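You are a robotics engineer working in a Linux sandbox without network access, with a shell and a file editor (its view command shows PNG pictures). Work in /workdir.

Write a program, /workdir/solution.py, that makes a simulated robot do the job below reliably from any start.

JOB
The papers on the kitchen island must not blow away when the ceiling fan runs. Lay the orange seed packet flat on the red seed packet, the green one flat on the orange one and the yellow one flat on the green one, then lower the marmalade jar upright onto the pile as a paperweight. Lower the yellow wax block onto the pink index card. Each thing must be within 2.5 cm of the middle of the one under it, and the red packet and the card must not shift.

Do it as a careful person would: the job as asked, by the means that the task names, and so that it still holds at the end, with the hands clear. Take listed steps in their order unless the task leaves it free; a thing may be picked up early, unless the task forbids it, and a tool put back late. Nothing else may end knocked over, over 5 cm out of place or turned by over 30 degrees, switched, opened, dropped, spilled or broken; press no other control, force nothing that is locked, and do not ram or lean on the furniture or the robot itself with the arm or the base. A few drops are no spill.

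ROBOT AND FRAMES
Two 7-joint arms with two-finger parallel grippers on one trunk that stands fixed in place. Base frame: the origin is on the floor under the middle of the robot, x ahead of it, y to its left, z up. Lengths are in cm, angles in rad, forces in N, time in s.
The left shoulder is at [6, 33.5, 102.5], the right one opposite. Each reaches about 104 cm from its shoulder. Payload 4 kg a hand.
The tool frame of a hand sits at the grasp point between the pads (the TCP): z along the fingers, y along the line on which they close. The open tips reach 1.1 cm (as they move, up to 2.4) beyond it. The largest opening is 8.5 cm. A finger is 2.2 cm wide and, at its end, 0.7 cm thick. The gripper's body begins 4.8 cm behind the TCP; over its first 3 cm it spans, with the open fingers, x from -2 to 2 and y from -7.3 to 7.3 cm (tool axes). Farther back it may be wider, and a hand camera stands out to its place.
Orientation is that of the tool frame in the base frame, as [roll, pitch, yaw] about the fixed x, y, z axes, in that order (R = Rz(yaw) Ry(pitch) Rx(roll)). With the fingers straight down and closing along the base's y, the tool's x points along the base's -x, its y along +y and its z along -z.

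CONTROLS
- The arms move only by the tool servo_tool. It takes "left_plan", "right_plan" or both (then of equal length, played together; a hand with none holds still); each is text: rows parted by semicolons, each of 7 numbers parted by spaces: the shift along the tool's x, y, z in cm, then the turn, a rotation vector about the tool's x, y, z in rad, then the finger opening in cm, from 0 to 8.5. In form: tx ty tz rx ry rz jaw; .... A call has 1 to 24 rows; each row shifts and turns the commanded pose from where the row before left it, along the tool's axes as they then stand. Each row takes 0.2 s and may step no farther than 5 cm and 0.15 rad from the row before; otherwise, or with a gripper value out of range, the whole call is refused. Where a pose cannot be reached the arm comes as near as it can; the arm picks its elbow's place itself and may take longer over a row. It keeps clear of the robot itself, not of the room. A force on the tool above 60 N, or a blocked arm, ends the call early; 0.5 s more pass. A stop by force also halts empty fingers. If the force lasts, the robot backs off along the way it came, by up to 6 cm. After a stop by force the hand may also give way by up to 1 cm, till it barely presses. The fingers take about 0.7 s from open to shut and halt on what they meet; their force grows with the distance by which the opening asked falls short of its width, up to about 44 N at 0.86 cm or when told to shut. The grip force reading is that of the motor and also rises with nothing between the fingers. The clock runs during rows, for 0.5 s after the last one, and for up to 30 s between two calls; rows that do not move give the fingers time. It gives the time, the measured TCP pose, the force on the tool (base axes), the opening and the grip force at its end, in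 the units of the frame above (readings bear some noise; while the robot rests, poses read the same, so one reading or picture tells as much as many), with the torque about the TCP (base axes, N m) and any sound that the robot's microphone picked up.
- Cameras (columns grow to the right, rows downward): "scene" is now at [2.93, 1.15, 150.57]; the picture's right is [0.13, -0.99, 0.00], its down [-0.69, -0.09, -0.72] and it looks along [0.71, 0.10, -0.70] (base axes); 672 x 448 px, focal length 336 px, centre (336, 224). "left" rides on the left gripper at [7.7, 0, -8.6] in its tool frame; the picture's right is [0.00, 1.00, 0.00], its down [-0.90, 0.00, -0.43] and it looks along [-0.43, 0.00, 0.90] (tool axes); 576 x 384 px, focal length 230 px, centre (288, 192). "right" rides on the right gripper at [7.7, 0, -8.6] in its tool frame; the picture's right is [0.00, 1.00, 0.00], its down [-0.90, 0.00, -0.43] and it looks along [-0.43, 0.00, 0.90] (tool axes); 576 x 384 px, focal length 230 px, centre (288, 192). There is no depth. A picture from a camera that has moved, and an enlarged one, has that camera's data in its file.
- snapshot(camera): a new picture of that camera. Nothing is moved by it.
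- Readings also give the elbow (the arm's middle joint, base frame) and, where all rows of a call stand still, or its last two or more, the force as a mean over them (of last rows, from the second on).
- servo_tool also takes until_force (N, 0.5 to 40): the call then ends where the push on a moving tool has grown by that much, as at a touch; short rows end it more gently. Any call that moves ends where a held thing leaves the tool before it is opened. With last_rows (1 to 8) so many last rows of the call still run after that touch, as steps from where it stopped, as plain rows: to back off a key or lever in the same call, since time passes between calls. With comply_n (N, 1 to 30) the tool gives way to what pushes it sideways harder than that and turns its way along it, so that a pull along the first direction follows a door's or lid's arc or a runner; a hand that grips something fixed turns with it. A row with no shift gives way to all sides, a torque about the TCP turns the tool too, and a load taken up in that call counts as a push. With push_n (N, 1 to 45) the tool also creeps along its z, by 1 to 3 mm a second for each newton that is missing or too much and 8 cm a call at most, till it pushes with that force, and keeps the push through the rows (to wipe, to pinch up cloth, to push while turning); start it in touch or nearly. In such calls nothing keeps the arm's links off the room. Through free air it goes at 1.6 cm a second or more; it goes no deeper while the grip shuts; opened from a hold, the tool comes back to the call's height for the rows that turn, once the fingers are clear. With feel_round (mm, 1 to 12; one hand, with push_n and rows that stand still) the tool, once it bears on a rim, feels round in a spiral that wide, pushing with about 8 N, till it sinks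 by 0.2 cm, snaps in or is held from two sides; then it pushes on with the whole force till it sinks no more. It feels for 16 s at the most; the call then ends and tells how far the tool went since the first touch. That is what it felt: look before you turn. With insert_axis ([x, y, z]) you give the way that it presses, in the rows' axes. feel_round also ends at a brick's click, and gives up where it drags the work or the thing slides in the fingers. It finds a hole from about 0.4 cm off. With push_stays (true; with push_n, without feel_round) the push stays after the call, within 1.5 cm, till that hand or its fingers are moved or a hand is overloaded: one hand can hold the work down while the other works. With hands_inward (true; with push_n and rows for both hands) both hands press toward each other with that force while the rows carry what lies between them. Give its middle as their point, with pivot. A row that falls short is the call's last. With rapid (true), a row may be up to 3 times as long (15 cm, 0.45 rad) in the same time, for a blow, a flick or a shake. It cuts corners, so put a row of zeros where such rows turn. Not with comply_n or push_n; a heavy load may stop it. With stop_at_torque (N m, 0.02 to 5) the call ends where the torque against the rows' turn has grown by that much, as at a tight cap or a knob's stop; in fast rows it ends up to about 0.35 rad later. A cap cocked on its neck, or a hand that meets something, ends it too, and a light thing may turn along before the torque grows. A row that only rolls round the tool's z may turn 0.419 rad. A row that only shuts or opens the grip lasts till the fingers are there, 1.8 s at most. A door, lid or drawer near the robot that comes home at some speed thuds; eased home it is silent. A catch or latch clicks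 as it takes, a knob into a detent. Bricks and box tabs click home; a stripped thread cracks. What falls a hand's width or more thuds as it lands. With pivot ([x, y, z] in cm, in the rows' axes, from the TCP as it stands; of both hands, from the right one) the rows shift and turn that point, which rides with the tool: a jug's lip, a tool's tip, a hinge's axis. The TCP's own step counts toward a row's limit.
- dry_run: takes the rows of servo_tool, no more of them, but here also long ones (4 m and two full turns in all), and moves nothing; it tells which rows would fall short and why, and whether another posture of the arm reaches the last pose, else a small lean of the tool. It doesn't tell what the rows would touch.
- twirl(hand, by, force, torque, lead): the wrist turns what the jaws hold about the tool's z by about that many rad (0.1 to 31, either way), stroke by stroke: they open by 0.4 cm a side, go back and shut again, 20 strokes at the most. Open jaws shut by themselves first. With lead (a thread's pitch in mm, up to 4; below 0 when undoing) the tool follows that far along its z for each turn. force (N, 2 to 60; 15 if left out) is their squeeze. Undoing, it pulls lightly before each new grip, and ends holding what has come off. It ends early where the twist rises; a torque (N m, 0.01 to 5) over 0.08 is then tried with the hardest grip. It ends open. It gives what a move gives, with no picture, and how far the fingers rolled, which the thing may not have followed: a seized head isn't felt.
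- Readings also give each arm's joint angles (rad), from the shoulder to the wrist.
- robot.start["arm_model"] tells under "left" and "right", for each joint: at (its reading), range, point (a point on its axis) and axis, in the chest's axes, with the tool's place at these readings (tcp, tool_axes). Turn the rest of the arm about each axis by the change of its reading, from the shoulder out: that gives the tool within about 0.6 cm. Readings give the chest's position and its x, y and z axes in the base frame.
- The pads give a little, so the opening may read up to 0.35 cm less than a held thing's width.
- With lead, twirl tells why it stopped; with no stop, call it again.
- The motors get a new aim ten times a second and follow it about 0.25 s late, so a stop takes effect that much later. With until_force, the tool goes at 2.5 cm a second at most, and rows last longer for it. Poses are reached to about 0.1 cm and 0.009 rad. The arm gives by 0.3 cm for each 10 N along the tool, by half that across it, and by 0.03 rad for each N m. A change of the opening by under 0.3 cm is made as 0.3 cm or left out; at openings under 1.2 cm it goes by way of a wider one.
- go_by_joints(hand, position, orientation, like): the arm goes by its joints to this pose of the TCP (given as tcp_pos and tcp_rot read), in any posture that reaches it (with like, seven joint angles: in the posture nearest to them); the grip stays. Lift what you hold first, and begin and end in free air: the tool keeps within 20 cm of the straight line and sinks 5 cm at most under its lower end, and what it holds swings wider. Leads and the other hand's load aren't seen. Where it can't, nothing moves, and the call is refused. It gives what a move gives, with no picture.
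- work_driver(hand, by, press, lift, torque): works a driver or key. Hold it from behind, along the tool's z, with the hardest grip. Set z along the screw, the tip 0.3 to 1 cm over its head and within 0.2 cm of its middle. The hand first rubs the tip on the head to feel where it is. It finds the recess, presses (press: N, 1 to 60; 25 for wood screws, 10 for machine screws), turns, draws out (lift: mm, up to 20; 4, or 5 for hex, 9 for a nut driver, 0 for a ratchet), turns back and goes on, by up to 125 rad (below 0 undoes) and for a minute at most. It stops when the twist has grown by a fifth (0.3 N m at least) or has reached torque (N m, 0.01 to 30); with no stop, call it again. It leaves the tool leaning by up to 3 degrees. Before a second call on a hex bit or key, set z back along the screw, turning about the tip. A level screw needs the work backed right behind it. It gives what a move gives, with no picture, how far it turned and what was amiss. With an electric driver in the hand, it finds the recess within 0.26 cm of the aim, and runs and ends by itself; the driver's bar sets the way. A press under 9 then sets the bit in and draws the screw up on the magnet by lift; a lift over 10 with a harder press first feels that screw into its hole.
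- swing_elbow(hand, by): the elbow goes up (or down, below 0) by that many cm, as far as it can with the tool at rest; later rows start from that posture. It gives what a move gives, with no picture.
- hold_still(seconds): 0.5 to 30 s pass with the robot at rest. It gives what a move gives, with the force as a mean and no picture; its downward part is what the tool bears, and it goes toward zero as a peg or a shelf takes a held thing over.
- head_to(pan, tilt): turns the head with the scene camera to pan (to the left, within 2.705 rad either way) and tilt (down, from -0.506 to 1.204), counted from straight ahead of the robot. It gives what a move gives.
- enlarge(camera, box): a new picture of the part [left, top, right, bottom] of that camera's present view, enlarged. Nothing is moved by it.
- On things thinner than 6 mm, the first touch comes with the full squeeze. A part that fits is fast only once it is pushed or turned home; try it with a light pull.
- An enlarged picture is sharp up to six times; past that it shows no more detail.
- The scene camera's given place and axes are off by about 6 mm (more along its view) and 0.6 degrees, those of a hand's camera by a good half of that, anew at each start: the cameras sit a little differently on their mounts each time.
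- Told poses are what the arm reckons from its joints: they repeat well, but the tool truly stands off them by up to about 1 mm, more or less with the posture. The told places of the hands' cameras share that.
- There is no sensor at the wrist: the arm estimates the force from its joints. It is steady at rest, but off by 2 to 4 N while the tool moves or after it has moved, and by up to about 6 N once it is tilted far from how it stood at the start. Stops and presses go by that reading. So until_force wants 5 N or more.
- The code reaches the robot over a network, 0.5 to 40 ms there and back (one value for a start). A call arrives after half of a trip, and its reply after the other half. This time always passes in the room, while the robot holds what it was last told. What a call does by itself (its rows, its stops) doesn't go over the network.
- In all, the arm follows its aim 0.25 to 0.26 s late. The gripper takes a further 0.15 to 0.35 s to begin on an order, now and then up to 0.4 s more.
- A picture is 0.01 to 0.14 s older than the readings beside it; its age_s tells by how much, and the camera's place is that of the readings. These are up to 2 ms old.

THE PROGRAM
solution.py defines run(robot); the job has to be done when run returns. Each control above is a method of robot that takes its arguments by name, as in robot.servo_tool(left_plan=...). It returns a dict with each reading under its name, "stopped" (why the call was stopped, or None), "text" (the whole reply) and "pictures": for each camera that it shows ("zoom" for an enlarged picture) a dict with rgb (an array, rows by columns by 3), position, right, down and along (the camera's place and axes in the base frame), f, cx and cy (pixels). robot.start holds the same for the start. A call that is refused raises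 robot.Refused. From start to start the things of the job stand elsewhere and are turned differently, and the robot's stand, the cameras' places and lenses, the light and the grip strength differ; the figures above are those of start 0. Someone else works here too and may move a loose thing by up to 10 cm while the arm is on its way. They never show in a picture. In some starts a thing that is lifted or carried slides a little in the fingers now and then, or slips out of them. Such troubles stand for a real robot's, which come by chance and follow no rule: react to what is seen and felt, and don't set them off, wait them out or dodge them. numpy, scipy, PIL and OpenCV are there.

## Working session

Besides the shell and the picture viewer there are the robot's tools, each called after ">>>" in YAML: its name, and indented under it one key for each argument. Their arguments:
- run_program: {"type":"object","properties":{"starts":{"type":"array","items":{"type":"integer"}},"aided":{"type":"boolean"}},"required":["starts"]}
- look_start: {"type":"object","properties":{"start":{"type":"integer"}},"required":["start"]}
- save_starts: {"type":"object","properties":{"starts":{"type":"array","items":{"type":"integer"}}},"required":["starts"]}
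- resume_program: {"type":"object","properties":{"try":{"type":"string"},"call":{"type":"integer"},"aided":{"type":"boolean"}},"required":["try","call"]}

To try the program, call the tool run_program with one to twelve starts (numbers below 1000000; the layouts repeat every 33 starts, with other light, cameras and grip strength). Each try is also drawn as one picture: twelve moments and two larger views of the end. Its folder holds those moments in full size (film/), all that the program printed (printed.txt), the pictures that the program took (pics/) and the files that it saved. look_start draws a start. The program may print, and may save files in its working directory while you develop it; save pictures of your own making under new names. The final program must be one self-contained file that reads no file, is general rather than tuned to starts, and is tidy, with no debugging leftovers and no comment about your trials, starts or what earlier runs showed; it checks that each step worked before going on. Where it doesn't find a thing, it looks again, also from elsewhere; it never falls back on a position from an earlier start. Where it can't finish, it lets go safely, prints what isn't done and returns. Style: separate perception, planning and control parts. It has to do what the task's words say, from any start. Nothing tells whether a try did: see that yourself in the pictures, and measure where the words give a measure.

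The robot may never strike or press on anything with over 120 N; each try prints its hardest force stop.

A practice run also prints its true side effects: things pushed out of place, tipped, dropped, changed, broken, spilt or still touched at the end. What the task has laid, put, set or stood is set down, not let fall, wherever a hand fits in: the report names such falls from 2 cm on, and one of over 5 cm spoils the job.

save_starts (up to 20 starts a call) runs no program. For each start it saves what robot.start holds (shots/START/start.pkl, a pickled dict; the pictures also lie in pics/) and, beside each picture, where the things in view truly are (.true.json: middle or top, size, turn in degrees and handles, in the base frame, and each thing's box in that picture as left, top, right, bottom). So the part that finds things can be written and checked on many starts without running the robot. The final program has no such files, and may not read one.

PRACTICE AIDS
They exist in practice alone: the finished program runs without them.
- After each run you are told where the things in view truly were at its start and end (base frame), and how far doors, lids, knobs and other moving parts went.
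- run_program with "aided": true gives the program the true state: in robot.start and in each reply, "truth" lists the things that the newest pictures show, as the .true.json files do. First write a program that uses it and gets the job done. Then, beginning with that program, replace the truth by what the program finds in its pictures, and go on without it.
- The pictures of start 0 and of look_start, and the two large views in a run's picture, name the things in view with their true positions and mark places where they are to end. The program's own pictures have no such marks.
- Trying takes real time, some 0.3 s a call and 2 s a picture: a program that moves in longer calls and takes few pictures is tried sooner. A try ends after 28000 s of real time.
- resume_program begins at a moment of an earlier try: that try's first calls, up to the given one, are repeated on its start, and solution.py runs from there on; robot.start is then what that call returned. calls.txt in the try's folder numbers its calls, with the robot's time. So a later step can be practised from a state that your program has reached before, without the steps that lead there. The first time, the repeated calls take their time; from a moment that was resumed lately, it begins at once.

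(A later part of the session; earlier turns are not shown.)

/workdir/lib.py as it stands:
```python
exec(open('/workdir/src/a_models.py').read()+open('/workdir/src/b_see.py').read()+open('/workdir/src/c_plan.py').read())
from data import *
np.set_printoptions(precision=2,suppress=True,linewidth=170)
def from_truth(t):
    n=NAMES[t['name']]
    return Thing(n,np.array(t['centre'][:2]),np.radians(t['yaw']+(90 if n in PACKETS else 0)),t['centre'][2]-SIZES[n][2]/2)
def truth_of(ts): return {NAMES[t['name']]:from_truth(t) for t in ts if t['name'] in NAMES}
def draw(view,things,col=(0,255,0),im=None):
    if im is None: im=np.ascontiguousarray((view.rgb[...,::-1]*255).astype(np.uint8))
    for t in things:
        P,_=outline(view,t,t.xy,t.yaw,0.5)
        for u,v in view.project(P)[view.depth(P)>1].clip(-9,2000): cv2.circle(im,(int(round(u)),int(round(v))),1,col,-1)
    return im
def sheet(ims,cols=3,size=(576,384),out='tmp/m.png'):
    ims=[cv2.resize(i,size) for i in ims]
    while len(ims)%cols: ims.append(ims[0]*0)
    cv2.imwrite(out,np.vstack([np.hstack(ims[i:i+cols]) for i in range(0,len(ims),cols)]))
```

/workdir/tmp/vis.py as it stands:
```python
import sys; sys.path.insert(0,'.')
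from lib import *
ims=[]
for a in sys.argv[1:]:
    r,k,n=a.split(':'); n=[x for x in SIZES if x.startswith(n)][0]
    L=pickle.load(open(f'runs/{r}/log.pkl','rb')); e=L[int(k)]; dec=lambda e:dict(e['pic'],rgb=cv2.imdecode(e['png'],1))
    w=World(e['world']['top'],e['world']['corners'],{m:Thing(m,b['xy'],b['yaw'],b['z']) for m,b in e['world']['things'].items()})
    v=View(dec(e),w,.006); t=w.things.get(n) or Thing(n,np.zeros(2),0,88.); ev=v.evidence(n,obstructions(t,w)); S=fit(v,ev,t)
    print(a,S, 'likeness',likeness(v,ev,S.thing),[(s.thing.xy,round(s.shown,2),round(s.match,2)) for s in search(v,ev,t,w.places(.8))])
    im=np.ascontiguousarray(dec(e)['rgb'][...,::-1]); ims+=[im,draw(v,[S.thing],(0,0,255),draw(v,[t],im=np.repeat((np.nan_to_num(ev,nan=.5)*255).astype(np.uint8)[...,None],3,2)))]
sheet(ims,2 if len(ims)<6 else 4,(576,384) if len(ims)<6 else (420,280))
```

```bash
cd /workdir; cat src/a_models.py src/b_see.py
```

```text
"""Pile four seed packets under a marmalade jar and weigh an index card down with a wax block.

Parts: models (things, hand, arm), perception, planning, control, and the job that ties them
together. Lengths are in cm and angles in rad, in the base frame unless said otherwise.
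"""
from collections import Counter
from contextlib import suppress
from dataclasses import dataclass, field, replace
from functools import lru_cache
from itertools import product

import cv2
import numpy as np
from scipy import ndimage
from scipy.spatial.transform import Rotation

# ======================================================================================
# Models
# ======================================================================================

RED, ORANGE, GREEN, YELLOW = "red packet", "orange packet", "green packet", "yellow packet"
JAR, BLOCK, CARD = "marmalade jar", "wax block", "index card"
PACKETS = (RED, ORANGE, GREEN, YELLOW)
STEPS = ((ORANGE, RED), (GREEN, ORANGE), (YELLOW, GREEN), (JAR, YELLOW), (BLOCK, CARD))

SIZES = {JAR: (6.8, 6.8, 9.5), BLOCK: (8.0, 5.6, 2.6), CARD: (12.7, 7.6, 0.2),
         **{name: (11.0, 7.5, 0.4) for name in PACKETS}}
LID_RADIUS, LID_HEIGHT = 2.95, 1.4
WORKTOP_HEIGHT = 88.0  # nominal: the height in use is felt with the fingers

SIDES = {"left": 1, "right": -1}
UPPER_ARM, FOREARM, WRIST_TO_TCP = 42.07, 31.43, 30.95
WIDE_OPEN = 8.5
PAD_HALF_WIDTH, PAD_THICKNESS = 1.1, 0.7
HAND_CAMERA = np.array([7.7, 0.0, -8.6])  # its place in the tool frame

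# A hand's pose is an array of x, y, z, heading and tilt. The heading is the compass direction of
# the camera's side; the tilt leans the fingers that way. The jaws always close level.
Z, HEADING, TILT = 2, 3, 4


def wrap(angle, period=2 * np.pi):
    return (angle + period / 2) % period - period / 2


def turned(xy, angle):
    """Plane vectors turned about the vertical; shapes broadcast."""
    xy = np.asarray(xy, float)
    cos, sin = np.cos(angle), np.sin(angle)
    return np.stack([cos * xy[..., 0] - sin * xy[..., 1], sin * xy[..., 0] + cos * xy[..., 1]], -1)


def at_height(xy, z):
    xy = np.asarray(xy, float)
    return np.concatenate([xy, np.broadcast_to(z, xy.shape[:-1])[..., None]], -1)


def raised(pose, by):
    return pose + np.array([0, 0, by, 0, 0])


def shifted(pose, xy):
    return pose + np.append(xy, [0, 0, 0])


def tool_axes(poses):
    """Rotation matrices whose columns are the tool's x, y and z."""
    ch, sh = np.cos(poses[..., HEADING]), np.sin(poses[..., HEADING])
    ct, st = np.cos(poses[..., TILT]), np.sin(poses[..., TILT])
    return np.stack([np.stack([ct * ch, ct * sh, st], -1), np.stack([sh, -ch, 0 * ch], -1),
                     np.stack([st * ch, st * sh, -ct], -1)], -1)


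def subdivide(path, step, turn):
    """Poses along a polyline, the first included, at most `step` and `turn` apart."""
    poses = [path[0]]
    for a, b in zip(path, path[1:]):
        count = max(np.linalg.norm((b - a)[:3]) / step, np.linalg.norm((b - a)[3:]) / turn)
        poses.extend(np.linspace(a, b, int(np.ceil(count - 1e-9)) + 1)[1:])
    return np.array(poses)


@dataclass(eq=False)
class Thing:
    name: str
    xy: np.ndarray
    yaw: float  # direction of the long side
    z: float  # of the underside
    doubt: float = 0.5  # how far off the place may be; infinite once the thing was missed there

    @property
    def size(self):
        return np.array(SIZES[self.name])

    @property
    def top(self):
        return self.z + self.size[2]

    @property
    def flat(self):
        return self.size[2] < 1.0

    @property
    def lost(self):
        return np.isinf(self.doubt)

    def gap(self, points):
        """Level distance of points from the footprint, negative inside it."""
        offset = points[..., :2] - self.xy
        if self.name == JAR:
            return np.hypot(offset[..., 0], offset[..., 1]) - self.size[0] / 2
        excess = np.abs(turned(offset, -self.yaw)) - self.size[:2] / 2
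        along, across = excess[..., 0], excess[..., 1]
        outside = np.hypot(np.maximum(along, 0), np.maximum(across, 0))
        return outside + np.minimum(np.maximum(along, across), 0)

    def footprint(self, inset=0.0):
        return self.xy + turned(rim_of(self.name)[0] * (1 - 2 * inset / self.size[:2]), self.yaw)


@lru_cache(None)
def rim_of(name, spacing=0.5):
    """Points round a thing's footprint and their outward normals, in its own axes."""
    length, width, _ = SIZES[name]
    if name == JAR:
        normals = turned([1, 0], np.arange(0, 2 * np.pi, 2 * spacing / length))
        return normals * length / 2, normals
    corners = np.array([[1, -1], [1, 1], [-1, 1], [-1, -1], [1, -1]]) * [length / 2, width / 2]
    points, normals = [], []
    for k, (a, b) in enumerate(zip(corners, corners[1:])):
        count = round(np.linalg.norm(b - a) / spacing)
        points.extend(a + np.outer((np.arange(count) + 0.5) / count, b - a))
        normals.extend([turned([1, 0], k * np.pi / 2)] * count)
    return np.array(points), np.array(normals)


@dataclass
class World:
    top: float = WORKTOP_HEIGHT
    corners: np.ndarray = None  # of the island's top, counter-clockwise
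    things: dict = field(default_factory=dict)  # by name; what was laid down last comes last

    def others(self, name):
        return [thing for thing in self.things.values() if thing.name != name]

    def level_under(self, thing):
        """The height on which a thing would come to lie."""
        return max((other.top for other in self.others(thing.name) if other.flat and not other.lost
                    and other.gap(thing.footprint(0.6)).min() < 0), default=self.top)

    def lying_on(self, name):
        """The things that were laid down after a thing and overlap it, the uppermost first."""
        things = list(self.things.values())
        thing = self.things[name]
        return [other for other in things[:things.index(thing):-1]
                if not other.lost and thing.flat and thing.gap(other.footprint(0.6)).min() < 0]

    def lay(self, thing):
        self.things.pop(thing.name, None)
        self.things[thing.name] = replace(thing, z=self.level_under(thing))

    def settle(self, held=None):
        """Let each thing but the held one rest on what lay there before it."""
        resting = replace(self, things={})
        for thing in self.others(held):
            resting.lay(thing)
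        self.things.update(resting.things)

    def with_thing(self, thing):
        return replace(self, things={**self.things, thing.name: thing})

    def without(self, *names):
        return replace(self, things={k: v for k, v in self.things.items() if k not in names})

    def inset(self, points):
        """How far inside the island's edge points lie."""
        edges = np.roll(self.corners, -1, 0) - self.corners
        inward = turned(edges, np.pi / 2) / np.linalg.norm(edges, axis=1, keepdims=True)
        return ((points[..., None, :2] - self.corners) * inward).sum(-1).min(-1)

    def places(self, spacing):
        """A grid of points over the island."""
        ticks = (np.arange(low, high, spacing)
                 for low, high in zip(self.corners.min(0), self.corners.max(0)))
        grid = np.stack(np.meshgrid(*ticks), -1).reshape(-1, 2)
        return grid[self.inset(grid) > 0]


@dataclass
class Load:
    """A thing in the hand, placed relative to the TCP in level axes along the heading."""
    name: str
    offset: np.ndarray
    turn: float
    drop: float  # from the TCP down to the thing's underside

    @classmethod
    def of(cls, thing, pose):
        drop = max(pose[Z] - thing.z, tip_drop(thing.size[1], pose[TILT]))
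        return cls(thing.name, turned(thing.xy - pose[:2], -pose[HEADING]),
                   thing.yaw - pose[HEADING], drop)

    def thing_at(self, pose):
        return Thing(self.name, pose[:2] + turned(self.offset, pose[HEADING]),
                     pose[HEADING] + self.turn, pose[Z] - self.drop)

    def underside(self, poses):
        rim = self.offset + turned(rim_of(self.name)[0], self.turn)
        return at_height(poses[:, None, :2] + turned(rim, poses[:, None, HEADING]),
                         poses[:, None, Z] - self.drop)


def tip_reach(opening):
    """How far the fingertips stand beyond the TCP."""
    return np.interp(opening, [0, 5.0, 7.0, 7.5, 8.5], [2.36, 2.04, 1.6, 1.42, 1.05])


def tip_drop(opening, tilt):
    """How far the fingertips' lowest edge lies under the TCP."""
    return tip_reach(opening) * np.cos(tilt) + PAD_HALF_WIDTH * np.abs(np.sin(tilt))


def box_points(spans, spacing):
    """Points over the faces of a box given by its x, y and z spans."""
    ticks = [np.linspace(a, b, int(np.ceil(abs(b - a) / spacing)) + 1) for a, b in spans]
    grid = np.array(list(product(*ticks)))
    return grid[np.isclose(grid[:, :, None], np.array(spans)).any((1, 2))]


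@lru_cache(None)
def hand_points(opening):
    """Points over the hand, in the tool frame."""
    half, tip = opening / 2, tip_reach(opening)
    finger = np.vstack([
        box_points([(-PAD_HALF_WIDTH, PAD_HALF_WIDTH), (half, half + PAD_THICKNESS),
                    (tip - 0.7, tip)], 0.75),
        box_points([(-1.1, 1.1), (half, half + 1.45), (tip - 4.4, tip - 0.7)], 1.3),
        box_points([(-1.9, 1.9), (half, max(half + 3.3, 6.6)), (-9.6, tip - 4.5)], 2.0)])
    body = [box_points(spans, 2.6) for spans in (
        [(-2.0, 2.0), (-3.9, 3.9), (-10.0, -4.8)],  # palm
        [(-3.8, 3.8), (-3.8, 3.8), (-20.0, -10.0)],  # wrist
        [(-5.5, -3.0), (-1.7, 1.7), (-12.4, -8.4)],  # connector
        [(5.0, 10.1), (-2.2, 2.2), (-12.0, -8.2)],  # camera
        [(3.8, 8.1), (-4.6, 4.6), (-17.3, -13.4)])]  # wrist housing
    return np.vstack([finger, finger * [1, -1, 1], *body])


def shoulder_of(side):
    return np.array([6.0, 33.5 * SIDES[side], 102.5])


def arm_posture(side, poses):
    """Shoulder-to-wrist distance, and the joint angles of the posture with the elbow on top."""
    fingers = tool_axes(poses)[..., 2]
    wrist = poses[..., :3] - WRIST_TO_TCP * fingers - shoulder_of(side)
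    span = np.linalg.norm(wrist, axis=-1)
    azimuth = np.arctan2(wrist[..., 1], wrist[..., 0])
    bend = (span ** 2 - UPPER_ARM ** 2 - FOREARM ** 2) / (2 * UPPER_ARM * FOREARM)
    elbow = np.arccos(np.clip(bend, -1, 1))
    lift = np.arccos(wrist[..., 2] / span) - np.arctan2(FOREARM * np.sin(elbow),
                                                        UPPER_ARM + FOREARM * np.cos(elbow))
    level = np.sin(lift + elbow)
    forearm = np.stack([level * np.cos(azimuth), level * np.sin(azimuth), np.cos(lift + elbow)], -1)
    pitch = np.arccos(np.clip((forearm * fingers).sum(-1), -1, 1))
    sign, zero = SIDES[side], 0 * span
    roll = sign * (azimuth - poses[..., HEADING])
    return span, np.stack([-sign * azimuth, lift, zero, elbow, zero, pitch, roll], -1)


# ======================================================================================
# Perception
# ======================================================================================

WOOD = np.array([0.80, 0.64, 0.54])  # pictures are balanced so that the island has this colour
# Middle hue and its spread in degrees, least saturation and least chroma, after balancing.
PAINTS = {RED: (4, 9, 0.28, 0.22), ORANGE: (29, 8, 0.39, 0.33), GREEN: (115, 45, 0.14, 0.07),
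          YELLOW: (49, 13, 0.3, 0.26), BLOCK: (49, 13, 0.3, 0.26), JAR: (49, 13, 0.28, 0.24),
          CARD: (-28, 20, 0.12, 0.11)}
BRIGHT_RED = 0.9  # the red channel of the light paints, which overexposure cuts off first
FINGERTIP = np.array([0.8, WIDE_OPEN / 2, 0.95])  # its corner in a hand's picture, tool frame
FINE_DOUBT, ROUGH_DOUBT = 0.006, 0.025  # error per cm of distance, with and without calibration
SEARCH_RADIUS = 14.0


def ramp(value, middle, half_width):
    return np.clip(0.5 + (value - middle) / (2 * half_width), 0, 1)


def disc(radius):
    return cv2.getStructuringElement(cv2.MORPH_ELLIPSE, (2 * radius + 1,) * 2)


def hue_saturation_value(rgb):
    return cv2.split(cv2.cvtColor(rgb.astype(np.float32), cv2.COLOR_RGB2HSV))


def wood_like(rgb):
    hue, saturation, value = hue_saturation_value(rgb)
    return (np.abs(hue - 22) < 11) & (np.abs(saturation - 0.37) < 0.19) & (value > 0.3)


class Camera:
    """The geometry of one picture."""

    def __init__(self, picture):
        self.eye = np.array(picture["position"], float)
        self.axes = np.array([picture[axis] for axis in ("right", "down", "along")], float)
        self.focal, self.centre = picture["f"], np.array([picture["cx"], picture["cy"]]) - 0.5
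        self.shape = picture["rgb"].shape[:2]
        self.pixels = np.stack(np.meshgrid(np.arange(self.shape[1]), np.arange(self.shape[0])), -1)

    def depth(self, points):
        return (points - self.eye) @ self.axes[2]

    def project(self, points):
        local = (points - self.eye) @ self.axes.T
        return self.centre + self.focal * local[..., :2] / np.maximum(local[..., 2:], 1e-3)

    def rays(self, pixels):
        return at_height((pixels - self.centre) / self.focal, 1.0) @ self.axes

    def on_level(self, pixels, z):
        rays = self.rays(pixels)
        return (self.eye + rays * (z - self.eye[2]) / np.minimum(rays[..., 2:], -1e-3))[..., :2]

    def sample(self, image, points):
        """An image's values where points show; NaN outside the picture."""
        columns, rows = np.moveaxis(self.project(points), -1, 0)
        return ndimage.map_coordinates(image, [rows, columns], order=1, cval=np.nan)

    def silhouette(self, thing):
        rim = thing.footprint()
        points = np.vstack([at_height(rim, z) for z in np.linspace(thing.z, thing.top, 6)])
        pixels = self.project(points[self.depth(points) > 1.0])
        mask = np.zeros(self.shape, np.uint8)
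        if len(pixels) > 2:
            cv2.fillConvexPoly(mask, cv2.convexHull(pixels.round().astype(np.int32)), 1)
        return cv2.dilate(mask, disc(3)) > 0


class View(Camera):
    """A picture with its colours balanced on the island's wood."""

    def __init__(self, picture, world, doubt):
        super().__init__(picture)
        self.doubt = doubt
        rgb = cv2.GaussianBlur(picture["rgb"].astype(np.float32) / 255, (0, 0), 0.7)
        inside = world.inset(self.on_level(self.pixels[::4, ::4], world.top)) > 2.0
        wood = rgb[::4, ::4][inside & wood_like(rgb[::4, ::4])]
        overexposed = ramp(rgb[..., 0], 0.965, 0.015)
        if len(wood) > 100:
            rgb *= WOOD / np.median(wood, 0)
        self.hue, self.saturation, self.value = hue_saturation_value(rgb)
        # Where the red channel is cut off, the true hue lies between the read one and a redder one.
        redder = rgb.copy()
        redder[..., 0] = np.maximum(1.16 * rgb[..., 1:].max(2), np.maximum(rgb[..., 0], BRIGHT_RED))
        self.hue_leeway = overexposed * wrap(hue_saturation_value(redder)[0] - self.hue, 360)
        grey = (self.saturation < 0.12) & (self.value < 0.8) & (overexposed == 0)
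        drab = (grey | (self.value < 0.3)).astype(np.uint8)
        drab = cv2.morphologyEx(drab, cv2.MORPH_CLOSE, disc(2))
        self.hand = cv2.morphologyEx(drab, cv2.MORPH_OPEN, np.ones((7, 7), np.uint8))
        self.shade = np.where(cv2.dilate(self.hand, disc(3)), np.nan, rgb.mean(2) + 0.05)

    def error_at(self, thing):
        """How far off a place read from this picture may be, at a thing."""
        sight = at_height(thing.xy, thing.top) - self.eye
        return self.doubt * (sight @ sight) / -sight[2]

    def evidence(self, name, others):
        """How much each pixel has a thing's colour, from 0 to 1; NaN where it cannot be told."""
        hue, spread, saturation, chroma = PAINTS[name]
        miss = wrap(hue - self.hue, 360)
        if name != RED:
            miss -= np.clip(miss, np.minimum(self.hue_leeway, 0), np.maximum(self.hue_leeway, 0))
        paint = np.minimum.reduce([ramp(-np.abs(miss), -spread, 2.5),
                                   ramp(self.saturation, saturation, 0.04),
                                   ramp(self.saturation * self.value, chroma, 0.04)])
        paint = cv2.morphologyEx(paint, cv2.MORPH_CLOSE, disc(3))  # fills the printed lines
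        paint[cv2.dilate(self.hand, disc(2)) > 0] = np.nan
        for other in others:
            paint[self.silhouette(other)] = np.nan
        return paint


def find_island(picture, top):
    """The corners of the island's top: the region of reddish tan that best fills a rectangle."""
    camera = Camera(picture)
    ground = camera.on_level(camera.pixels, top)
    areas = camera.depth(at_height(ground, top)) ** 3 / camera.focal ** 2 / (camera.eye[2] - top)
    rgb = cv2.GaussianBlur(picture["rgb"].astype(np.float32) / 255, (0, 0), 1.2)
    redness = np.log((rgb[..., 0] + 0.01) / (rgb[..., 1] + 0.01))
    tan = wood_like(rgb) & (np.linalg.norm(ground, axis=-1) < 130.0)
    best, best_score = None, 0.0
    for least in np.arange(0.12, 0.34, 0.02):
        mask = cv2.morphologyEx((tan & (redness > least)).astype(np.uint8), cv2.MORPH_OPEN, disc(2))
        labels, count = ndimage.label(mask)
        for label, area in enumerate(ndimage.sum(areas, labels, range(1, count + 1)), 1):
            if area > 1500.0:
                frame = cv2.minAreaRect(ground[labels == label].astype(np.float32))
                score = area - 0.6 * np.prod(frame[1])
                if score > best_score:
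                    best, best_score = cv2.boxPoints(frame).astype(float), score
    return best


def mount_error(view, tcp, axes):
    """How far a hand's camera sits from its told place, in tool axes, going by the open fingertips.

    None where a fingertip does not stand out from what lies behind it.
    """
    corners = tcp + FINGERTIP * [[1, -1, 1], [1, 1, 1]] @ axes.T
    hand, window, tips = view.pixels[view.hand > 0], 0.12 * view.focal, []
    for expected, inward in zip(view.project(corners), (1, -1)):
        near = hand[np.abs(hand - expected).max(1) < window]
        if len(near) == 0:
            return None
        lead = near @ [inward, -1]
        tips.append(near[lead >= lead.max() - 1].mean(0))
        if np.abs(tips[-1] - expected).max() > 0.75 * window:
            return None
    if abs(tips[0][1] - tips[1][1]) > 3.0:
        return None
    rays = view.rays(np.array(tips))
    eye = (corners - rays * WIDE_OPEN / np.linalg.norm(rays[0] - rays[1])).mean(0)
    return (eye - view.eye) @ axes


@dataclass
class Sighting:
    thing: Thing
    shown: float  # share of the outline that is in plain view
    match: float  # share of that which the picture bears out

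    def meets(self, shown, match):
        return self.shown > shown and self.match > match

    @property
    def merit(self):
        return self.match + 0.3 * self.shown


def outline(camera, thing, xy, yaw, spacing):
    """Points and normals round a thing, or the jar's lid, as seen at one or many poses."""
    rim, normals = rim_of(thing.name, spacing)
    low = thing.z
    if thing.name == JAR:
        rim, low = normals * LID_RADIUS, thing.top - LID_HEIGHT
    yaw = np.asarray(yaw)[..., None]
    rim, normals = xy[..., None, :] + turned(rim, yaw), turned(normals, yaw)
    near_side = ((camera.eye[:2] - rim) * normals).sum(-1) > 0
    return at_height(rim, np.where(near_side, low, thing.top)), at_height(normals, 0.0)


def find_edges(view, evidence, points, normals, reach):
    """For each normal: how far along it the colour ends (or NaN), and whether it is in view."""
    steps = np.linspace(-reach, reach, 25)
    profiles = view.sample(evidence, points[:, None] + steps[:, None] * normals[:, None])
    known = np.isfinite(profiles)
    last = np.argmax(np.cumsum(np.where(known, profiles - 0.5, 0), 1), 1).clip(0, len(steps) - 2)
    inner, outer = (profiles[np.arange(len(points)), k] for k in (last, last + 1))
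    share = (inner - 0.5) / np.where((inner > 0.5) & (outer <= 0.5), inner - outer, np.nan)
    return steps[last] + share * (steps[1] - steps[0]), known[:, 6:19].all(1)


def likeness(view, evidence, thing):
    """How well a thing's top looks the part: its colour, and print on a packet but not on wax."""
    def on_top(image, points):
        return view.sample(image, at_height(thing.xy + turned(points, thing.yaw), thing.top))

    rim, normals = rim_of(thing.name, 1.0)
    border = on_top(evidence, normals * (LID_RADIUS - 0.5) if thing.name == JAR
                    else rim * (1 - 2.0 / thing.size[:2]))
    score = min(np.nanmean(border) / 0.85, 1.0) if np.isfinite(border).any() else 1.0
    middle = np.meshgrid(*(np.arange(-0.28 * side, 0.29 * side, 0.4) for side in thing.size[:2]))
    shades = on_top(view.shade + 0 * evidence, np.stack(middle, -1))
    changes = np.abs(np.diff(shades, axis=0)) / shades[1:]
    if thing.name in (YELLOW, BLOCK) and np.isfinite(changes).mean() > 0.5:
        printed = ramp(np.nanmean(changes), 0.028, 0.014)
        score *= 1 - 0.3 * (printed if thing.name == BLOCK else 1 - printed) ** 2
    return score


def fit(view, evidence, guess):
    """Draw a thing's outline onto the nearby edges of its colour."""
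    thing, swell = replace(guess), 0.0
    tolerance = 0.15 + 1.5 * np.linalg.norm(at_height(thing.xy, thing.top) - view.eye) / view.focal
    stiffness = np.diag([0.3, 0.3, 5.0, 8.0])
    for reach in (1.5, 1.5, 1.1, 0.8, 0.8, 0.8):
        points, normals = outline(view, thing, thing.xy, thing.yaw, 0.5)
        misses, shown = find_edges(view, evidence, points + swell * normals, normals, reach)
        levers = (turned(points[:, :2] - thing.xy, np.pi / 2) * normals[:, :2]).sum(1)
        found = np.isfinite(misses)
        slopes = np.column_stack([normals[:, :2], levers, np.ones(len(levers))])[found]
        step = np.zeros(4)
        for scale in np.array([2.0, 1.0, 0.5, 0.5]) * tolerance * reach:
            weighted = slopes.T / (1 + ((misses[found] - slopes @ step) / scale) ** 2)
            step = np.linalg.solve(weighted @ slopes + stiffness,
                                   weighted @ misses[found] - stiffness[3] * swell)
        thing.xy, thing.yaw = thing.xy + step[:2], thing.yaw + step[2]
        swell = np.clip(swell + step[3], -tolerance, tolerance)
    match = (np.abs(misses[shown]) < tolerance).sum() / max(shown.sum(), 1)
    weakest = np.linalg.eigvalsh(normals[shown, :2].T @ normals[shown, :2])[0] / len(shown)
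    share = min(shown.mean(), 4 * weakest)  # edges that all run one way do not fix a place
    thing.doubt = view.error_at(thing) / max(share * match, 0.1)
    return Sighting(thing, share, match * likeness(view, evidence, thing))


def search(view, evidence, guess, places):
    """Sightings of a thing at the few places that suit it best."""
    nearby = turned([1.8, 0], np.arange(6) * np.pi / 3)
    painted = np.nan_to_num(view.sample(evidence, at_height(places[:, None] + nearby, guess.top)))
    places = places[painted.mean(1) > 0.2]
    yaws = [0.0] if guess.name == JAR else np.radians(np.arange(0, 180, 12))
    xy, yaw = np.repeat(places, len(yaws), 0), np.tile(yaws, len(places))
    points, normals = outline(view, guess, xy, yaw, 1.4)
    inner, outer = (np.nan_to_num(view.sample(evidence, points + side * normals) - 0.5).mean(1)
                    for side in (-1.0, 0.8))
    scores, sightings = inner - outer, []
    while len(sightings) < 4 and scores.max(initial=0) > 0.25:
        best = np.argmax(scores)
        sightings.append(fit(view, evidence, replace(guess, xy=xy[best], yaw=yaw[best])))
        scores[np.linalg.norm(xy - xy[best], axis=1) < 3.0] = 0
    return sightings


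def obstructions(thing, world):
    """The things that may hide a thing or be mistaken for it."""
    return [other for other in world.others(thing.name) if not other.lost
            and (other.top > thing.top + 0.25 or PAINTS[other.name][0] == PAINTS[thing.name][0])]


def note(world, sighting):
    """Take a sighting over, unless the thing's place is known better and it has not moved."""
    new, old = sighting.thing, world.things.get(sighting.thing.name)
    if old is None or new.doubt < max(old.doubt, 0.45) \
            or np.linalg.norm(new.xy - old.xy) > 2.5 * new.doubt:
        world.things[new.name] = new


def absent(view, evidence, thing):
    """Whether a fair part of a thing's top should show in a picture, and lacks its colour."""
    inset = 0.5 + view.error_at(thing)
    if thing.name == JAR or 2 * inset > thing.size[1] - 2.0:
        return False
    grid = np.stack(np.meshgrid(*(np.arange(inset - half, half - inset, 0.5)
                                  for half in thing.size[:2] / 2)), -1)
    paint = view.sample(evidence, at_height(thing.xy + turned(grid, thing.yaw), thing.top))
    return np.isfinite(paint).sum() * 0.5 ** 2 > 7.0 and np.nanmean(paint) < 0.1


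def follow_things(world, view):
    """Check each thing at its known place, top down.

    Returns the names of those that are there and of those that plainly are not.
    """
    seen, missing = set(), set()
    for thing in sorted(world.things.values(), key=lambda thing: -thing.top):
        if thing.top < view.eye[2] - 4.0:
            evidence = view.evidence(thing.name, obstructions(thing, world.without(*missing)))
            sighting = fit(view, evidence, thing)
            if sighting.meets(0.3, 0.8):
                note(world, sighting)
                seen.add(thing.name)
            elif absent(view, evidence, thing) \
                    or (sighting.shown > 0.5 and likeness(view, evidence, thing) < 0.4):
                missing.add(thing.name)
    return seen, missing


def find_things(world, view, names, missing=()):
    """Search for things, taking the clearest first. Returns the names of those found."""
    def sightings(name):
        thing = world.things.get(name) or Thing(name, np.zeros(2), 0.0, world.top, np.inf)
        if thing.top > view.eye[2] - 4.0:
            return
        places = world.places(0.8)
        gone = thing.lost or name in missing
        if not gone:
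            places = places[np.linalg.norm(places - thing.xy, axis=1) < SEARCH_RADIUS]
        evidence = view.evidence(name, obstructions(thing, world))
        for sighting in search(view, evidence, thing, places):
            stayed = np.linalg.norm(sighting.thing.xy - thing.xy) < 2.5
            if sighting.meets(0.45, 0.62 if stayed or gone else 0.8) \
                    or (thing.flat and sighting.meets(0.3, 0.87)):
                yield sighting

    found = set()
    while True:
        options = [sighting for name in sorted(names - found) for sighting in sightings(name)]
        if not options:
            return found
        best = max(options, key=lambda sighting: sighting.merit)
        note(world, best)
        found.add(best.thing.name)


class Eyes:
    """Keeps the world up to date from the cameras."""

    def __init__(self, link, world):
        self.link, self.world = link, world
        self.mount_errors = {side: [] for side in SIDES}

    def calibrated(self, side):
        return bool(self.mount_errors[side])

    def look(self, arm, held=None):
        """Look with a hand's camera. Returns the names of the things seen."""
        view = View(self.link.picture(arm.side), self.world, ROUGH_DOUBT)
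        tcp, axes = arm.measured_frame()
        error = mount_error(view, tcp, axes) if arm.opening == WIDE_OPEN else None
        if error is not None:
            self.mount_errors[arm.side].append(error)
        if self.calibrated(arm.side):
            view.eye += axes @ np.median(self.mount_errors[arm.side], 0)
            view.doubt = FINE_DOUBT
        seen, missing = follow_things(self.world, view)
        found = find_things(self.world, view, set(SIZES) - seen, missing)
        self.world.settle(held)
        if found:  # what has moved may now lie at another height, and hide other things
            seen, missing = follow_things(self.world, view)
        for name in missing - found:
            self.world.things[name].doubt = np.inf
        self.world.settle(held)
        return seen | found

    def map_island(self):
        """Find the island and turn the head to it. Returns whether it was found."""
        for pan in (0.0, 0.6, -0.6):
            self.link.call("head_to", pan=pan, tilt=0.8)
            picture = self.link.picture("scene")
            corners = find_island(picture, self.world.top)
            if corners is not None:
                sight = at_height(corners.mean(0), self.world.top) - picture["position"]
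                self.link.call("head_to", pan=float(np.arctan2(sight[1], sight[0])),
                               tilt=float(np.arctan2(-sight[2], np.hypot(*sight[:2]))))
                centred = find_island(self.link.picture("scene"), self.world.top)
                self.world.corners = corners if centred is None else centred
                return True
        return False

    def survey(self, names):
        """Find roughly where things are with the head's camera."""
        camera = Camera(self.link.picture("scene"))
        pixels = camera.project(np.vstack([at_height(self.world.corners, self.world.top + rise)
                                           for rise in (-4.0, 12.0)]))
        box = np.clip([pixels.min(0), pixels.max(0)], 0, camera.shape[::-1]).ravel()
        fresh = replace(self.world, things={})
        view = View(self.link.picture("scene", box), fresh, ROUGH_DOUBT)
        found = find_things(fresh, view, set(SIZES))
        self.world.things.update({name: fresh.things[name] for name in names if name in found})
        self.world.settle()
```

```bash
cd /workdir; python3 tmp/vis.py 019_start163:30:mar 019_start163:32:mar 019_start163:34:mar 019_start163:40:mar
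```

```text
019_start163:30:mar Sighting(thing=Thing(name='marmalade jar', xy=array([33.66, 21.16]), yaw=np.float64(-1.8325957145940461), z=np.float64(89.61107693278373), doubt=np.float64(0.9266392085639295)), shown=np.float64(0.2558139534883721), match=np.float64(0.9090909090909091)) likeness 1.0 [(array([33.63, 21.13]), np.float64(0.26), np.float64(0.91))]
019_start163:32:mar Sighting(thing=Thing(name='marmalade jar', xy=array([33.86, 20.27]), yaw=np.float64(-1.8325957145940466), z=np.float64(89.61107693278373), doubt=np.float64(0.5305595201492181)), shown=np.float64(0.5116279069767442), match=np.float64(0.7727272727272727)) likeness 1.0 [(array([33.85, 20.27]), np.float64(0.51), np.float64(0.73))]
019_start163:34:mar Sighting(thing=Thing(name='marmalade jar', xy=array([34.22, 20.95]), yaw=np.float64(-5.962342618799442e-16), z=np.float64(89.61107693278373), doubt=np.float64(1.1072801235512466)), shown=np.float64(0.09004862946053246), match=np.float64(1.0)) likeness 1.0 [(array([34.22, 20.95]), np.float64(0.09), np.float64(1.0))]
019_start163:40:mar Sighting(thing=Thing(name='marmalade jar', xy=array([34.26, 20.34]), yaw=np.float64(7.456760331353827e-16), z=np.float64(89.61107693278373), doubt=np.float64(2.220811852667441)), shown=np.float64(0.11627906976744186), match=np.float64(0.8)) likeness 1.0 []
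```

View /workdir/tmp/m.png

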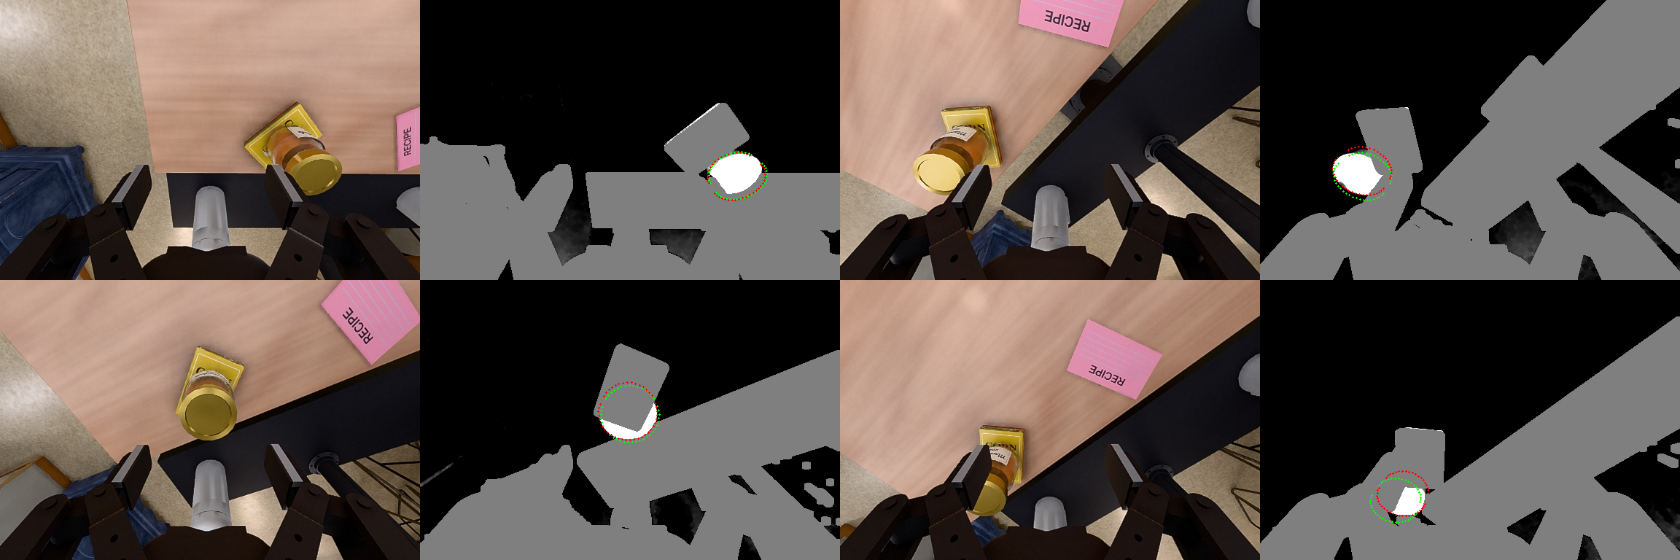

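```bash
cd /workdir; cat src/c_plan.py
```

```text
# ======================================================================================
# Planning
# ======================================================================================

TILTS = np.radians([0, 10, 15, 20, 25, 30, 35, 40, 45, 50])
HEADINGS = np.radians(np.arange(-180, 180, 15))
LOOK_HEIGHT = 18.0  # of the TCP over the island: the hand clears the jar on the pile
CARRY_CLEARANCE = 2.2  # of a load over flat things
TALL_MARGIN, FLAT_MARGIN = 1.0, 0.3  # least room between a hand at work and other things
PASSING_MARGIN = 1.8  # least room between a hand on its way and tall things
JAR_GRIP_DEPTH = 3.0
SLIDE_OPENING = 1.2
RUN_UP = 1.8  # of the fingertips before they meet an edge that they are to push
SAFE_FALL = 4.7  # a load is carried no higher than this unless there is no other way
SQUEEZE = {JAR: 5.0, BLOCK: 4.4, **dict.fromkeys(PACKETS, 6.8)}  # openings asked in a grip


@dataclass(eq=False)
class Goal:
    xy: np.ndarray
    z: float
    yaw: float = None  # preferred direction of the long side


@dataclass
class Move:
    """What one hand is to do; the pose is where it grips, lets go or presses."""
    side: str
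    pose: np.ndarray
    cost: float
    path: list = None
    level: float = None  # on which the fingertips are to work


def over(value, limit):
    """By how much a value exceeds a limit, or zero."""
    return np.maximum(value - limit, 0)


def cheapest_first(costs):
    """The indices of the finite costs, in rising order of cost."""
    return [k for k in np.argsort(costs) if np.isfinite(costs[k])]


def strain(side, poses):
    """Cost of poses to the arm: zero where they are easy, infinite out of reach."""
    span, joints = arm_posture(side, poses)
    azimuth, pitch, roll = (np.abs(joints[..., k]) for k in (0, 5, 6))
    reached = (span < 72.4) & (span > 26.0) & (azimuth < 2.0) & (pitch < 1.95) & (roll < 2.6)
    cost = 0.3 * over(span, 68.5) + 0.2 * over(30.0, span) + 1.5 * over(roll, 1.5) \
        + 2.0 * over(0.45, pitch)
    return np.where(reached, cost, np.inf)


def room(world, poses, opening, load=None):
    """For each pose, the least room that the hand and its load have from tall and flat things.

    Things count as columns, so what is free at a pose is free straight above it too.
    """
    points = poses[:, None, :3] + hand_points(opening) @ tool_axes(poses).swapaxes(1, 2)
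    if load:
        points = np.concatenate([points, load.underside(poses)], 1)
    tall, flat = np.full(len(poses), np.inf), np.full(len(poses), np.inf)
    for thing in world.others(load and load.name):
        near = np.linalg.norm(poses[:, :2] - thing.xy, axis=1) < 28.0
        low = (points[..., 2] < thing.top + (0.05 if thing.flat else 3.0)) & near[:, None]
        gaps = thing.gap(points[low])
        if not thing.flat:
            rise = points[low][:, 2] - thing.top
            gaps = np.where(rise > 0, np.hypot(over(gaps, 0), rise), gaps)
        np.minimum.at(flat if thing.flat else tall, np.nonzero(low)[0], gaps)
    return tall, flat


def pose_costs(world, side, poses, lift, opening=WIDE_OPEN):
    """Cost of working at poses that the hand enters and leaves from `lift` straight above."""
    cost = np.maximum(strain(side, poses), strain(side, raised(poses, lift)))
    reached = np.isfinite(cost)
    tall, flat = room(world, poses[reached], opening)
    crowding = 0.8 * over(3.0, tall) + 4.0 * over(0.9, flat)
    cost[reached] += np.where((tall >= TALL_MARGIN) & (flat >= FLAT_MARGIN), crowding, np.inf)
    return cost


def facing(side, xy, headings):
    """Headings, by whole turns, nearest to the direction from the shoulder."""
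    offset = xy - shoulder_of(side)[:2]
    azimuth = np.arctan2(offset[1], offset[0])
    return azimuth + wrap(headings - azimuth)


def hover_over(thing, pose):
    """The pose straight above at which the open hand is clear of a thing."""
    return raised(pose, thing.top + tip_drop(WIDE_OPEN, pose[TILT]) + 1.9 - pose[Z])


def headroom(name):
    """How far a hand must be able to rise from where it takes or leaves a thing."""
    return {JAR: JAR_GRIP_DEPTH + 4.0, BLOCK: 4.0}.get(name, 3.2)


def grip_ways(world, thing):
    """Rows of heading, offsets along and across it, the level to grip at, and cost."""
    halves = thing.yaw + np.array([0, np.pi])
    if thing.name == JAR:
        return [(heading, 0, 0, thing.top - JAR_GRIP_DEPTH, 0) for heading in HEADINGS]
    if thing.name == BLOCK:  # a skew grip turns the block into the jaws
        return [(heading + skew, along, 0, thing.z + 0.5, 7 * abs(skew) + 0.5 * abs(along))
                for heading in halves for skew in np.radians([0, -8, 8, -16, 16])
                for along in (0, -1.5, 1.5)]
    ways = [(heading, along, across, world.top, 0.3 * abs(along) + 3 * abs(across))
            for heading in halves for along in (0, -1, 1, -2, 2, -3, 3, -4, 4, -4.8, 4.8)
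            for across in (0, -0.2, 0.2)]
    bearers = [other for other in world.others(thing.name) if abs(other.top - thing.z) < 0.05]
    return ways + [  # on top of another thing it can also be pinched where that bears it
        (heading, along, 0, thing.z, cost + 1.5) for heading, along, across, _, cost in ways
        if across == 0 and any(other.gap(thing.xy + turned([along, 0], heading)) < -0.3
                               for other in bearers)]


def grips(world, thing, side):
    """The ways in which one hand can take a thing, cheapest first."""
    heading, along, across, level, cost, tilt = np.array(
        [(*way, tilt) for way in grip_ways(world, thing) for tilt in TILTS]).T
    tips = np.where(level > world.top, tip_drop(thing.size[1], tilt), tip_drop(WIDE_OPEN, tilt))
    above = 0.0 if thing.name == JAR else tips + 0.1
    poses = np.column_stack([thing.xy + turned(np.column_stack([along, across]), heading),
                             level + above, facing(side, thing.xy, heading), tilt])
    rest = world.without(thing.name)
    cost = cost + 2.0 * tilt + 4.0 * over(tilt, 0.6)
    cost += pose_costs(rest, side, poses, headroom(thing.name))
    if thing.flat and thing.z > world.top:  # the closing fingers must not catch what is under it
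        cost[room(rest, poses, thing.size[1])[1] < FLAT_MARGIN] = np.inf
    return [Move(side, poses[k], cost[k], level=level[k]) for k in cheapest_first(cost)]


def length_cost(path):
    """Cost of a path's length and turns alone."""
    legs = np.diff(path, axis=0)
    shifts, turns = np.linalg.norm(legs[:, :3], axis=1), np.linalg.norm(legs[:, 3:], axis=1)
    return np.maximum(0.01 * shifts, 0.12 * turns).sum()


def path_cost(world, side, path, opening, load=None):
    """Cost of a path, infinite where it is out of reach or comes too near to a thing."""
    poses = subdivide(path, 1.5, 0.12)
    if np.isinf(strain(side, poses[1:])).any():
        return np.inf
    tall, flat = room(world, poses, opening, load)
    margin = min(PASSING_MARGIN, tall[0] - 0.2, max(tall[-1] - 0.2, 0.1))  # the ends may be tighter
    if tall.min() < margin or flat[1:].min(initial=np.inf) < 0:
        return np.inf
    cost = length_cost(path) + 0.3 * over(3.0, tall.min())
    if load:  # a load travels over the island and, where it can, over nothing else
        middles = poses[:, :2] + turned(load.offset, poses[:, HEADING])
        inset = world.inset(middles)
        if inset.min() < min(4.0, inset[0] - 0.3, inset[-1] - 0.3):
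            return np.inf
        gaps = [thing.gap(middles) for thing in world.others(load.name)]
        cost += 0.06 * (np.min(gaps, 0) < 4.5).sum()
    return cost


def carry_path(world, side, start, end, load):
    """The cheapest way for a load between two poses: straight, round things, or over them."""
    line = (end - start)[:2]
    aside = np.append(turned(line, np.pi / 2) / max(np.linalg.norm(line), 1e-6), [0, 0, 0])
    bends = [[]] + [[(share, swerve) for share in shares]
                    for swerve in (6, -6, 12, -12, 18, -18, 26, -26)
                    for shares in ((0.5,), (0.15,), (0.85,), (0.0, 1.0))]
    others = world.others(load.name)
    lowest = max((thing.top for thing in others if thing.flat), default=world.top) + CARRY_CLEARANCE
    for level in [lowest, *sorted(thing.top + 2.0 for thing in others if not thing.flat)]:
        a, b = (raised(pose, level + load.drop - pose[Z]) for pose in (start, end))
        paths = [[a, *(a + share * (b - a) + swerve * aside for share, swerve in bend), b]
                 for bend in bends]
        best, least = None, np.inf
        for path in sorted(paths, key=length_cost):
            if length_cost(path) < least:
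                cost = path_cost(world, side, path, WIDE_OPEN, load)
                best, least = (path, cost) if cost < least else (best, least)
        if best:
            return best, least + 3.0 * (level > lowest) + 9.0 * (level > world.top + SAFE_FALL)
    return None, np.inf


def carry_legs(world, load, path):
    """A path in short legs, the shortest where a load that slid down would push something."""
    poses = subdivide(path, 1.0, 0.1)[1:]
    gaps = np.min([other.gap(load.underside(poses)).min(1) for other in world.others(load.name)], 0)
    return np.split(poses, [k for k in range(1, len(poses)) if k % 3 == 0 or gaps[k] < 0.5])


def releases(world, side, start, load, goal):
    """The poses from which the load, held as it is, can be set on the goal, cheapest first."""
    headings = np.append(HEADINGS, start[HEADING])
    if goal.yaw is not None:
        headings = np.append(headings, goal.yaw - load.turn + np.array([0, np.pi]))
    headings = facing(side, goal.xy, headings)
    places = at_height(goal.xy - turned(load.offset, headings), goal.z + load.drop)
    poses = np.column_stack([places, headings, np.full(len(headings), start[TILT])])
    cost = 0.3 * np.abs(headings - start[HEADING])
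    if goal.yaw is not None:
        cost += 0.9 * np.sqrt(np.abs(wrap(headings + load.turn - goal.yaw, np.pi)))
    cost += pose_costs(world.without(load.name), side, raised(poses, 0.2), headroom(load.name))
    for other in world.others(load.name):  # the load should not come to lie over a neighbour
        if other.gap(goal.xy) > 0:
            penalty = 3.0 if other.name == CARD else np.inf
            cost += np.where(other.gap(load.underside(poses)).min(1) < 0.3, penalty, 0)
    return [Move(side, poses[k], cost[k]) for k in cheapest_first(cost)]


def delivery(world, side, start, load, goal):
    """The release and the carrying path for a load, or None."""
    for release in releases(world, side, start, load, goal)[:4]:
        path, cost = carry_path(world, side, start, release.pose, load)
        if path:
            return replace(release, path=path, cost=release.cost + cost)
    return None


def visible_share(pose, load, thing):
    """The share of a thing's outline that a hand's camera sees past the fingers and the load."""
    axes, held = tool_axes(pose), load.thing_at(pose)
    eye = pose[:3] + axes @ HAND_CAMERA
    rays = at_height(thing.footprint(), thing.top) - eye
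    x, y, z = (rays @ axes).T
    visible = (np.abs(np.arctan2(x, z) + 0.2) < 0.4) & (np.abs(y) < np.hypot(x, z))
    for level in np.linspace(held.z, held.top, 4):
        visible &= held.gap(eye + rays * (level - eye[2]) / rays[:, 2:]) > 0.7
    return visible.mean()


def vantage(world, start, load, release, base):
    """A carrying path that ends near the release, where the base shows past the load, or None."""
    side, arrival, options = release.side, release.path[-1], []
    inset = min(4.0, world.inset(base.xy) - 0.5)
    for distance, direction in [(0, 0), *product((4.0, 6.0, 8.0, 10.0), HEADINGS[::2])]:
        pose = shifted(arrival, turned([distance, 0], arrival[HEADING] + direction))
        share = visible_share(pose, load, base)
        if share < 0.36 or world.inset(load.thing_at(pose).xy) < inset:
            continue
        cost = 0.1 * np.linalg.norm((pose - start)[:2]) + 0.2 * distance + 8.0 * over(0.55, share)
        if distance:
            tall = room(world, pose[None], WIDE_OPEN, load)[0][0]
            cost += strain(side, pose) + over(3.0, tall) if tall > PASSING_MARGIN else np.inf
            cost += path_cost(world, side, [pose, arrival], WIDE_OPEN, load)
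        if np.isfinite(cost):
            options.append((cost, pose))
    for _, pose in sorted(options, key=lambda option: option[0])[:4]:
        path, cost = carry_path(world, side, start, pose, load)
        if cost < release.cost + 5.0:
            return path
    return None


def transfer(world, name, goal, bias=lambda move: 0.0):
    """The best grip from which the same hand can also set the thing on the goal, or None."""
    thing = world.things[name]
    candidates = [replace(grip, cost=grip.cost + bias(grip))
                  for side in SIDES for grip in grips(world, thing, side)]
    best, tried = None, Counter()
    for grip in sorted(candidates, key=lambda move: move.cost):
        if best and best.cost < grip.cost + 0.5:
            break
        load, lean = Load.of(thing, grip.pose), (grip.side, grip.pose[TILT])
        nearest = releases(world, grip.side, grip.pose, load, goal)[:1] if tried[lean] < 2 else []
        if nearest and (best is None or grip.cost + nearest[0].cost + 0.5 < best.cost):
            tried[lean] += 1
            release = delivery(world, grip.side, grip.pose, load, goal)
            if release and (best is None or grip.cost + release.cost < best.cost):
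                best = replace(grip, cost=grip.cost + release.cost)
    return best


def shifting_strokes(world, thing, shift):
    """The best stroke of each hand's shut fingertips that shifts a thing.

    On the bare island the thing is pressed on and drawn along. That would also drag anything that
    lies under it, so there it is pushed by its edge.
    """
    heading, tilt = np.array(list(product(HEADINGS, TILTS))).T
    spot, level, stroke, cost = thing.xy, thing.top, shift, 2.0 * tilt
    if thing.z > world.top:
        way = shift / np.linalg.norm(shift)
        edge = (thing.size[:2] / 2 / np.abs(turned(way, -thing.yaw)).clip(1e-6)).min()
        spot = thing.xy - (edge + RUN_UP + SLIDE_OPENING) * way
        level, stroke = thing.z, shift + RUN_UP * way
        cost[tilt * (turned([1, 0], heading) @ way) > 0.05] = np.inf  # the tips would ride up on it
    places = at_height(np.tile(spot, (len(tilt), 1)), level + tip_drop(SLIDE_OPENING, tilt))
    for side in SIDES:
        starts = np.column_stack([places, facing(side, spot, heading), tilt])
        ends = shifted(starts, stroke)
        costs = cost + pose_costs(world, side, raised(starts, 0.1), 3.0, SLIDE_OPENING) \
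            + pose_costs(world.without(thing.name), side, raised(ends, 0.1), 3.0, SLIDE_OPENING)
        best = np.argmin(costs)
        yield Move(side, starts[best], costs[best], [ends[best]], level)


def slide(world, name):
    """A stroke that slides a thing to where it is easier to take, or None."""
    thing, rest = world.things[name], world.without(name)
    rim = thing.footprint()
    gaps = [(other, min(other.gap(rim).min() - 0.1, 1.0)) for other in world.others(name)]
    for length in (2.0, 3.5, 5.0, 7.5, 10.0, 13.0):
        options = []
        for angle in np.arange(12) * np.pi / 6:
            shift = turned([length, 0], thing.yaw + angle)
            moved = replace(thing, xy=thing.xy + shift)
            moved.z = rest.level_under(moved)
            swept = rim + np.linspace(0, 1, 12)[:, None, None] * shift
            if world.inset(moved.xy) < min(4.0, world.inset(thing.xy)) \
                    or any(other.gap(swept).min() < least for other, least in gaps):
                continue
            ease = min((grip.cost for side in SIDES for grip in grips(world, moved, side)[:1]),
                       default=np.inf)
            if thing.z > world.top:  # getting it down onto the island is progress by itself
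                ease = min(ease, 2.0 if moved.z == world.top else np.inf) + abs(np.sin(2 * angle))
            if np.isfinite(ease):
                options += [replace(stroke, cost=stroke.cost + ease)
                            for stroke in shifting_strokes(world, thing, shift)]
        best = min(options, key=lambda move: move.cost, default=None)
        if best and best.cost < 2.0 + length:
            return best
    return None


def free_spots(world, name, near):
    """Goals on the bare island with room round them, best first."""
    spots = world.places(3.0)
    spots = spots[world.inset(spots) > 7.0]
    radius = np.hypot(*SIZES[name][:2]) / 2 if name != JAR else SIZES[name][0] / 2
    cost = 0.03 * np.linalg.norm(spots - near, axis=1)
    for other in world.others(name):
        gap = other.gap(spots) - radius - (10.0 if other.lost else 0.0)
        cost += np.where(gap > 1.5, 0.2 * over(7.0, gap), np.inf)
    goals = []
    for k in cheapest_first(cost):
        if all(np.linalg.norm(spots[k] - goal.xy) > 7.0 for goal in goals):
            goals.append(Goal(spots[k], world.top, None if name == JAR else 0.0))
    return goals[:6]


def detour(world, name, goal, movable, worth):
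    """A thing and a free spot for it that bring a transfer's cost under `worth`, or None.

    That is a thing in the way, or the thing itself, to be gripped anew there.
    """
    def cheap(move):
        return move is not None and move.cost < worth

    best, least = None, np.inf
    for other in (world.things[other] for other in (*movable, name)):
        if other.name != name and not cheap(transfer(world.without(other.name), name, goal)):
            continue
        for spot in free_spots(world, other.name, other.xy if other.name != name else goal.xy):
            first = transfer(world, other.name, spot)
            after = world.with_thing(replace(other, xy=spot.xy, z=spot.z, yaw=0.0))
            second = transfer(after, name, goal) if cheap(first) else None
            if cheap(second) and first.cost + second.cost < least:
                best, least = (other.name, spot), first.cost + second.cost
            if least < 5.0:
                return best
    return best


def look_pose(world, side, xy):
    """A pose clear over all things from which the hand's camera sees a place and round it."""
    offset = xy - shoulder_of(side)[:2]
    distance, heading = np.linalg.norm(offset), np.arctan2(offset[1], offset[0])
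    tilt = np.interp(distance, [35, 70], [0, np.radians(25)])
    radius = np.clip(distance - np.interp(distance, [35, 70], [1, 9]), 30, 75)
    place = shoulder_of(side)[:2] + turned([radius, 0], heading)
    return np.array([*place, world.top + LOOK_HEIGHT, heading, tilt])


def park_pose(world, side):
    sign = SIDES[side]
    return np.array([24.0, 66.0 * sign, world.top + 24.0, sign, 0.0])


def free_path(world, side, start, end, opening):
    """A way for the empty hand, straight or through poses over its ends, or None."""
    def above(pose):
        heights = [z for z in world.top + np.array([7.0, 11.0, 15.5]) if z > pose[Z]]
        return [[]] + [[pose + [0, 0, z - pose[Z], 0, lean]]
                       for z in heights for lean in np.radians([0, 10, 20])]

    paths = [[start, *first, *last, end] for first in above(start) for last in above(end)]
    for path in sorted(paths, key=lambda p: (len(p), len(subdivide(p, 1.0, 0.04)))):
        if np.isfinite(path_cost(world, side, path, opening)):
            return path[1:]
    return None
```

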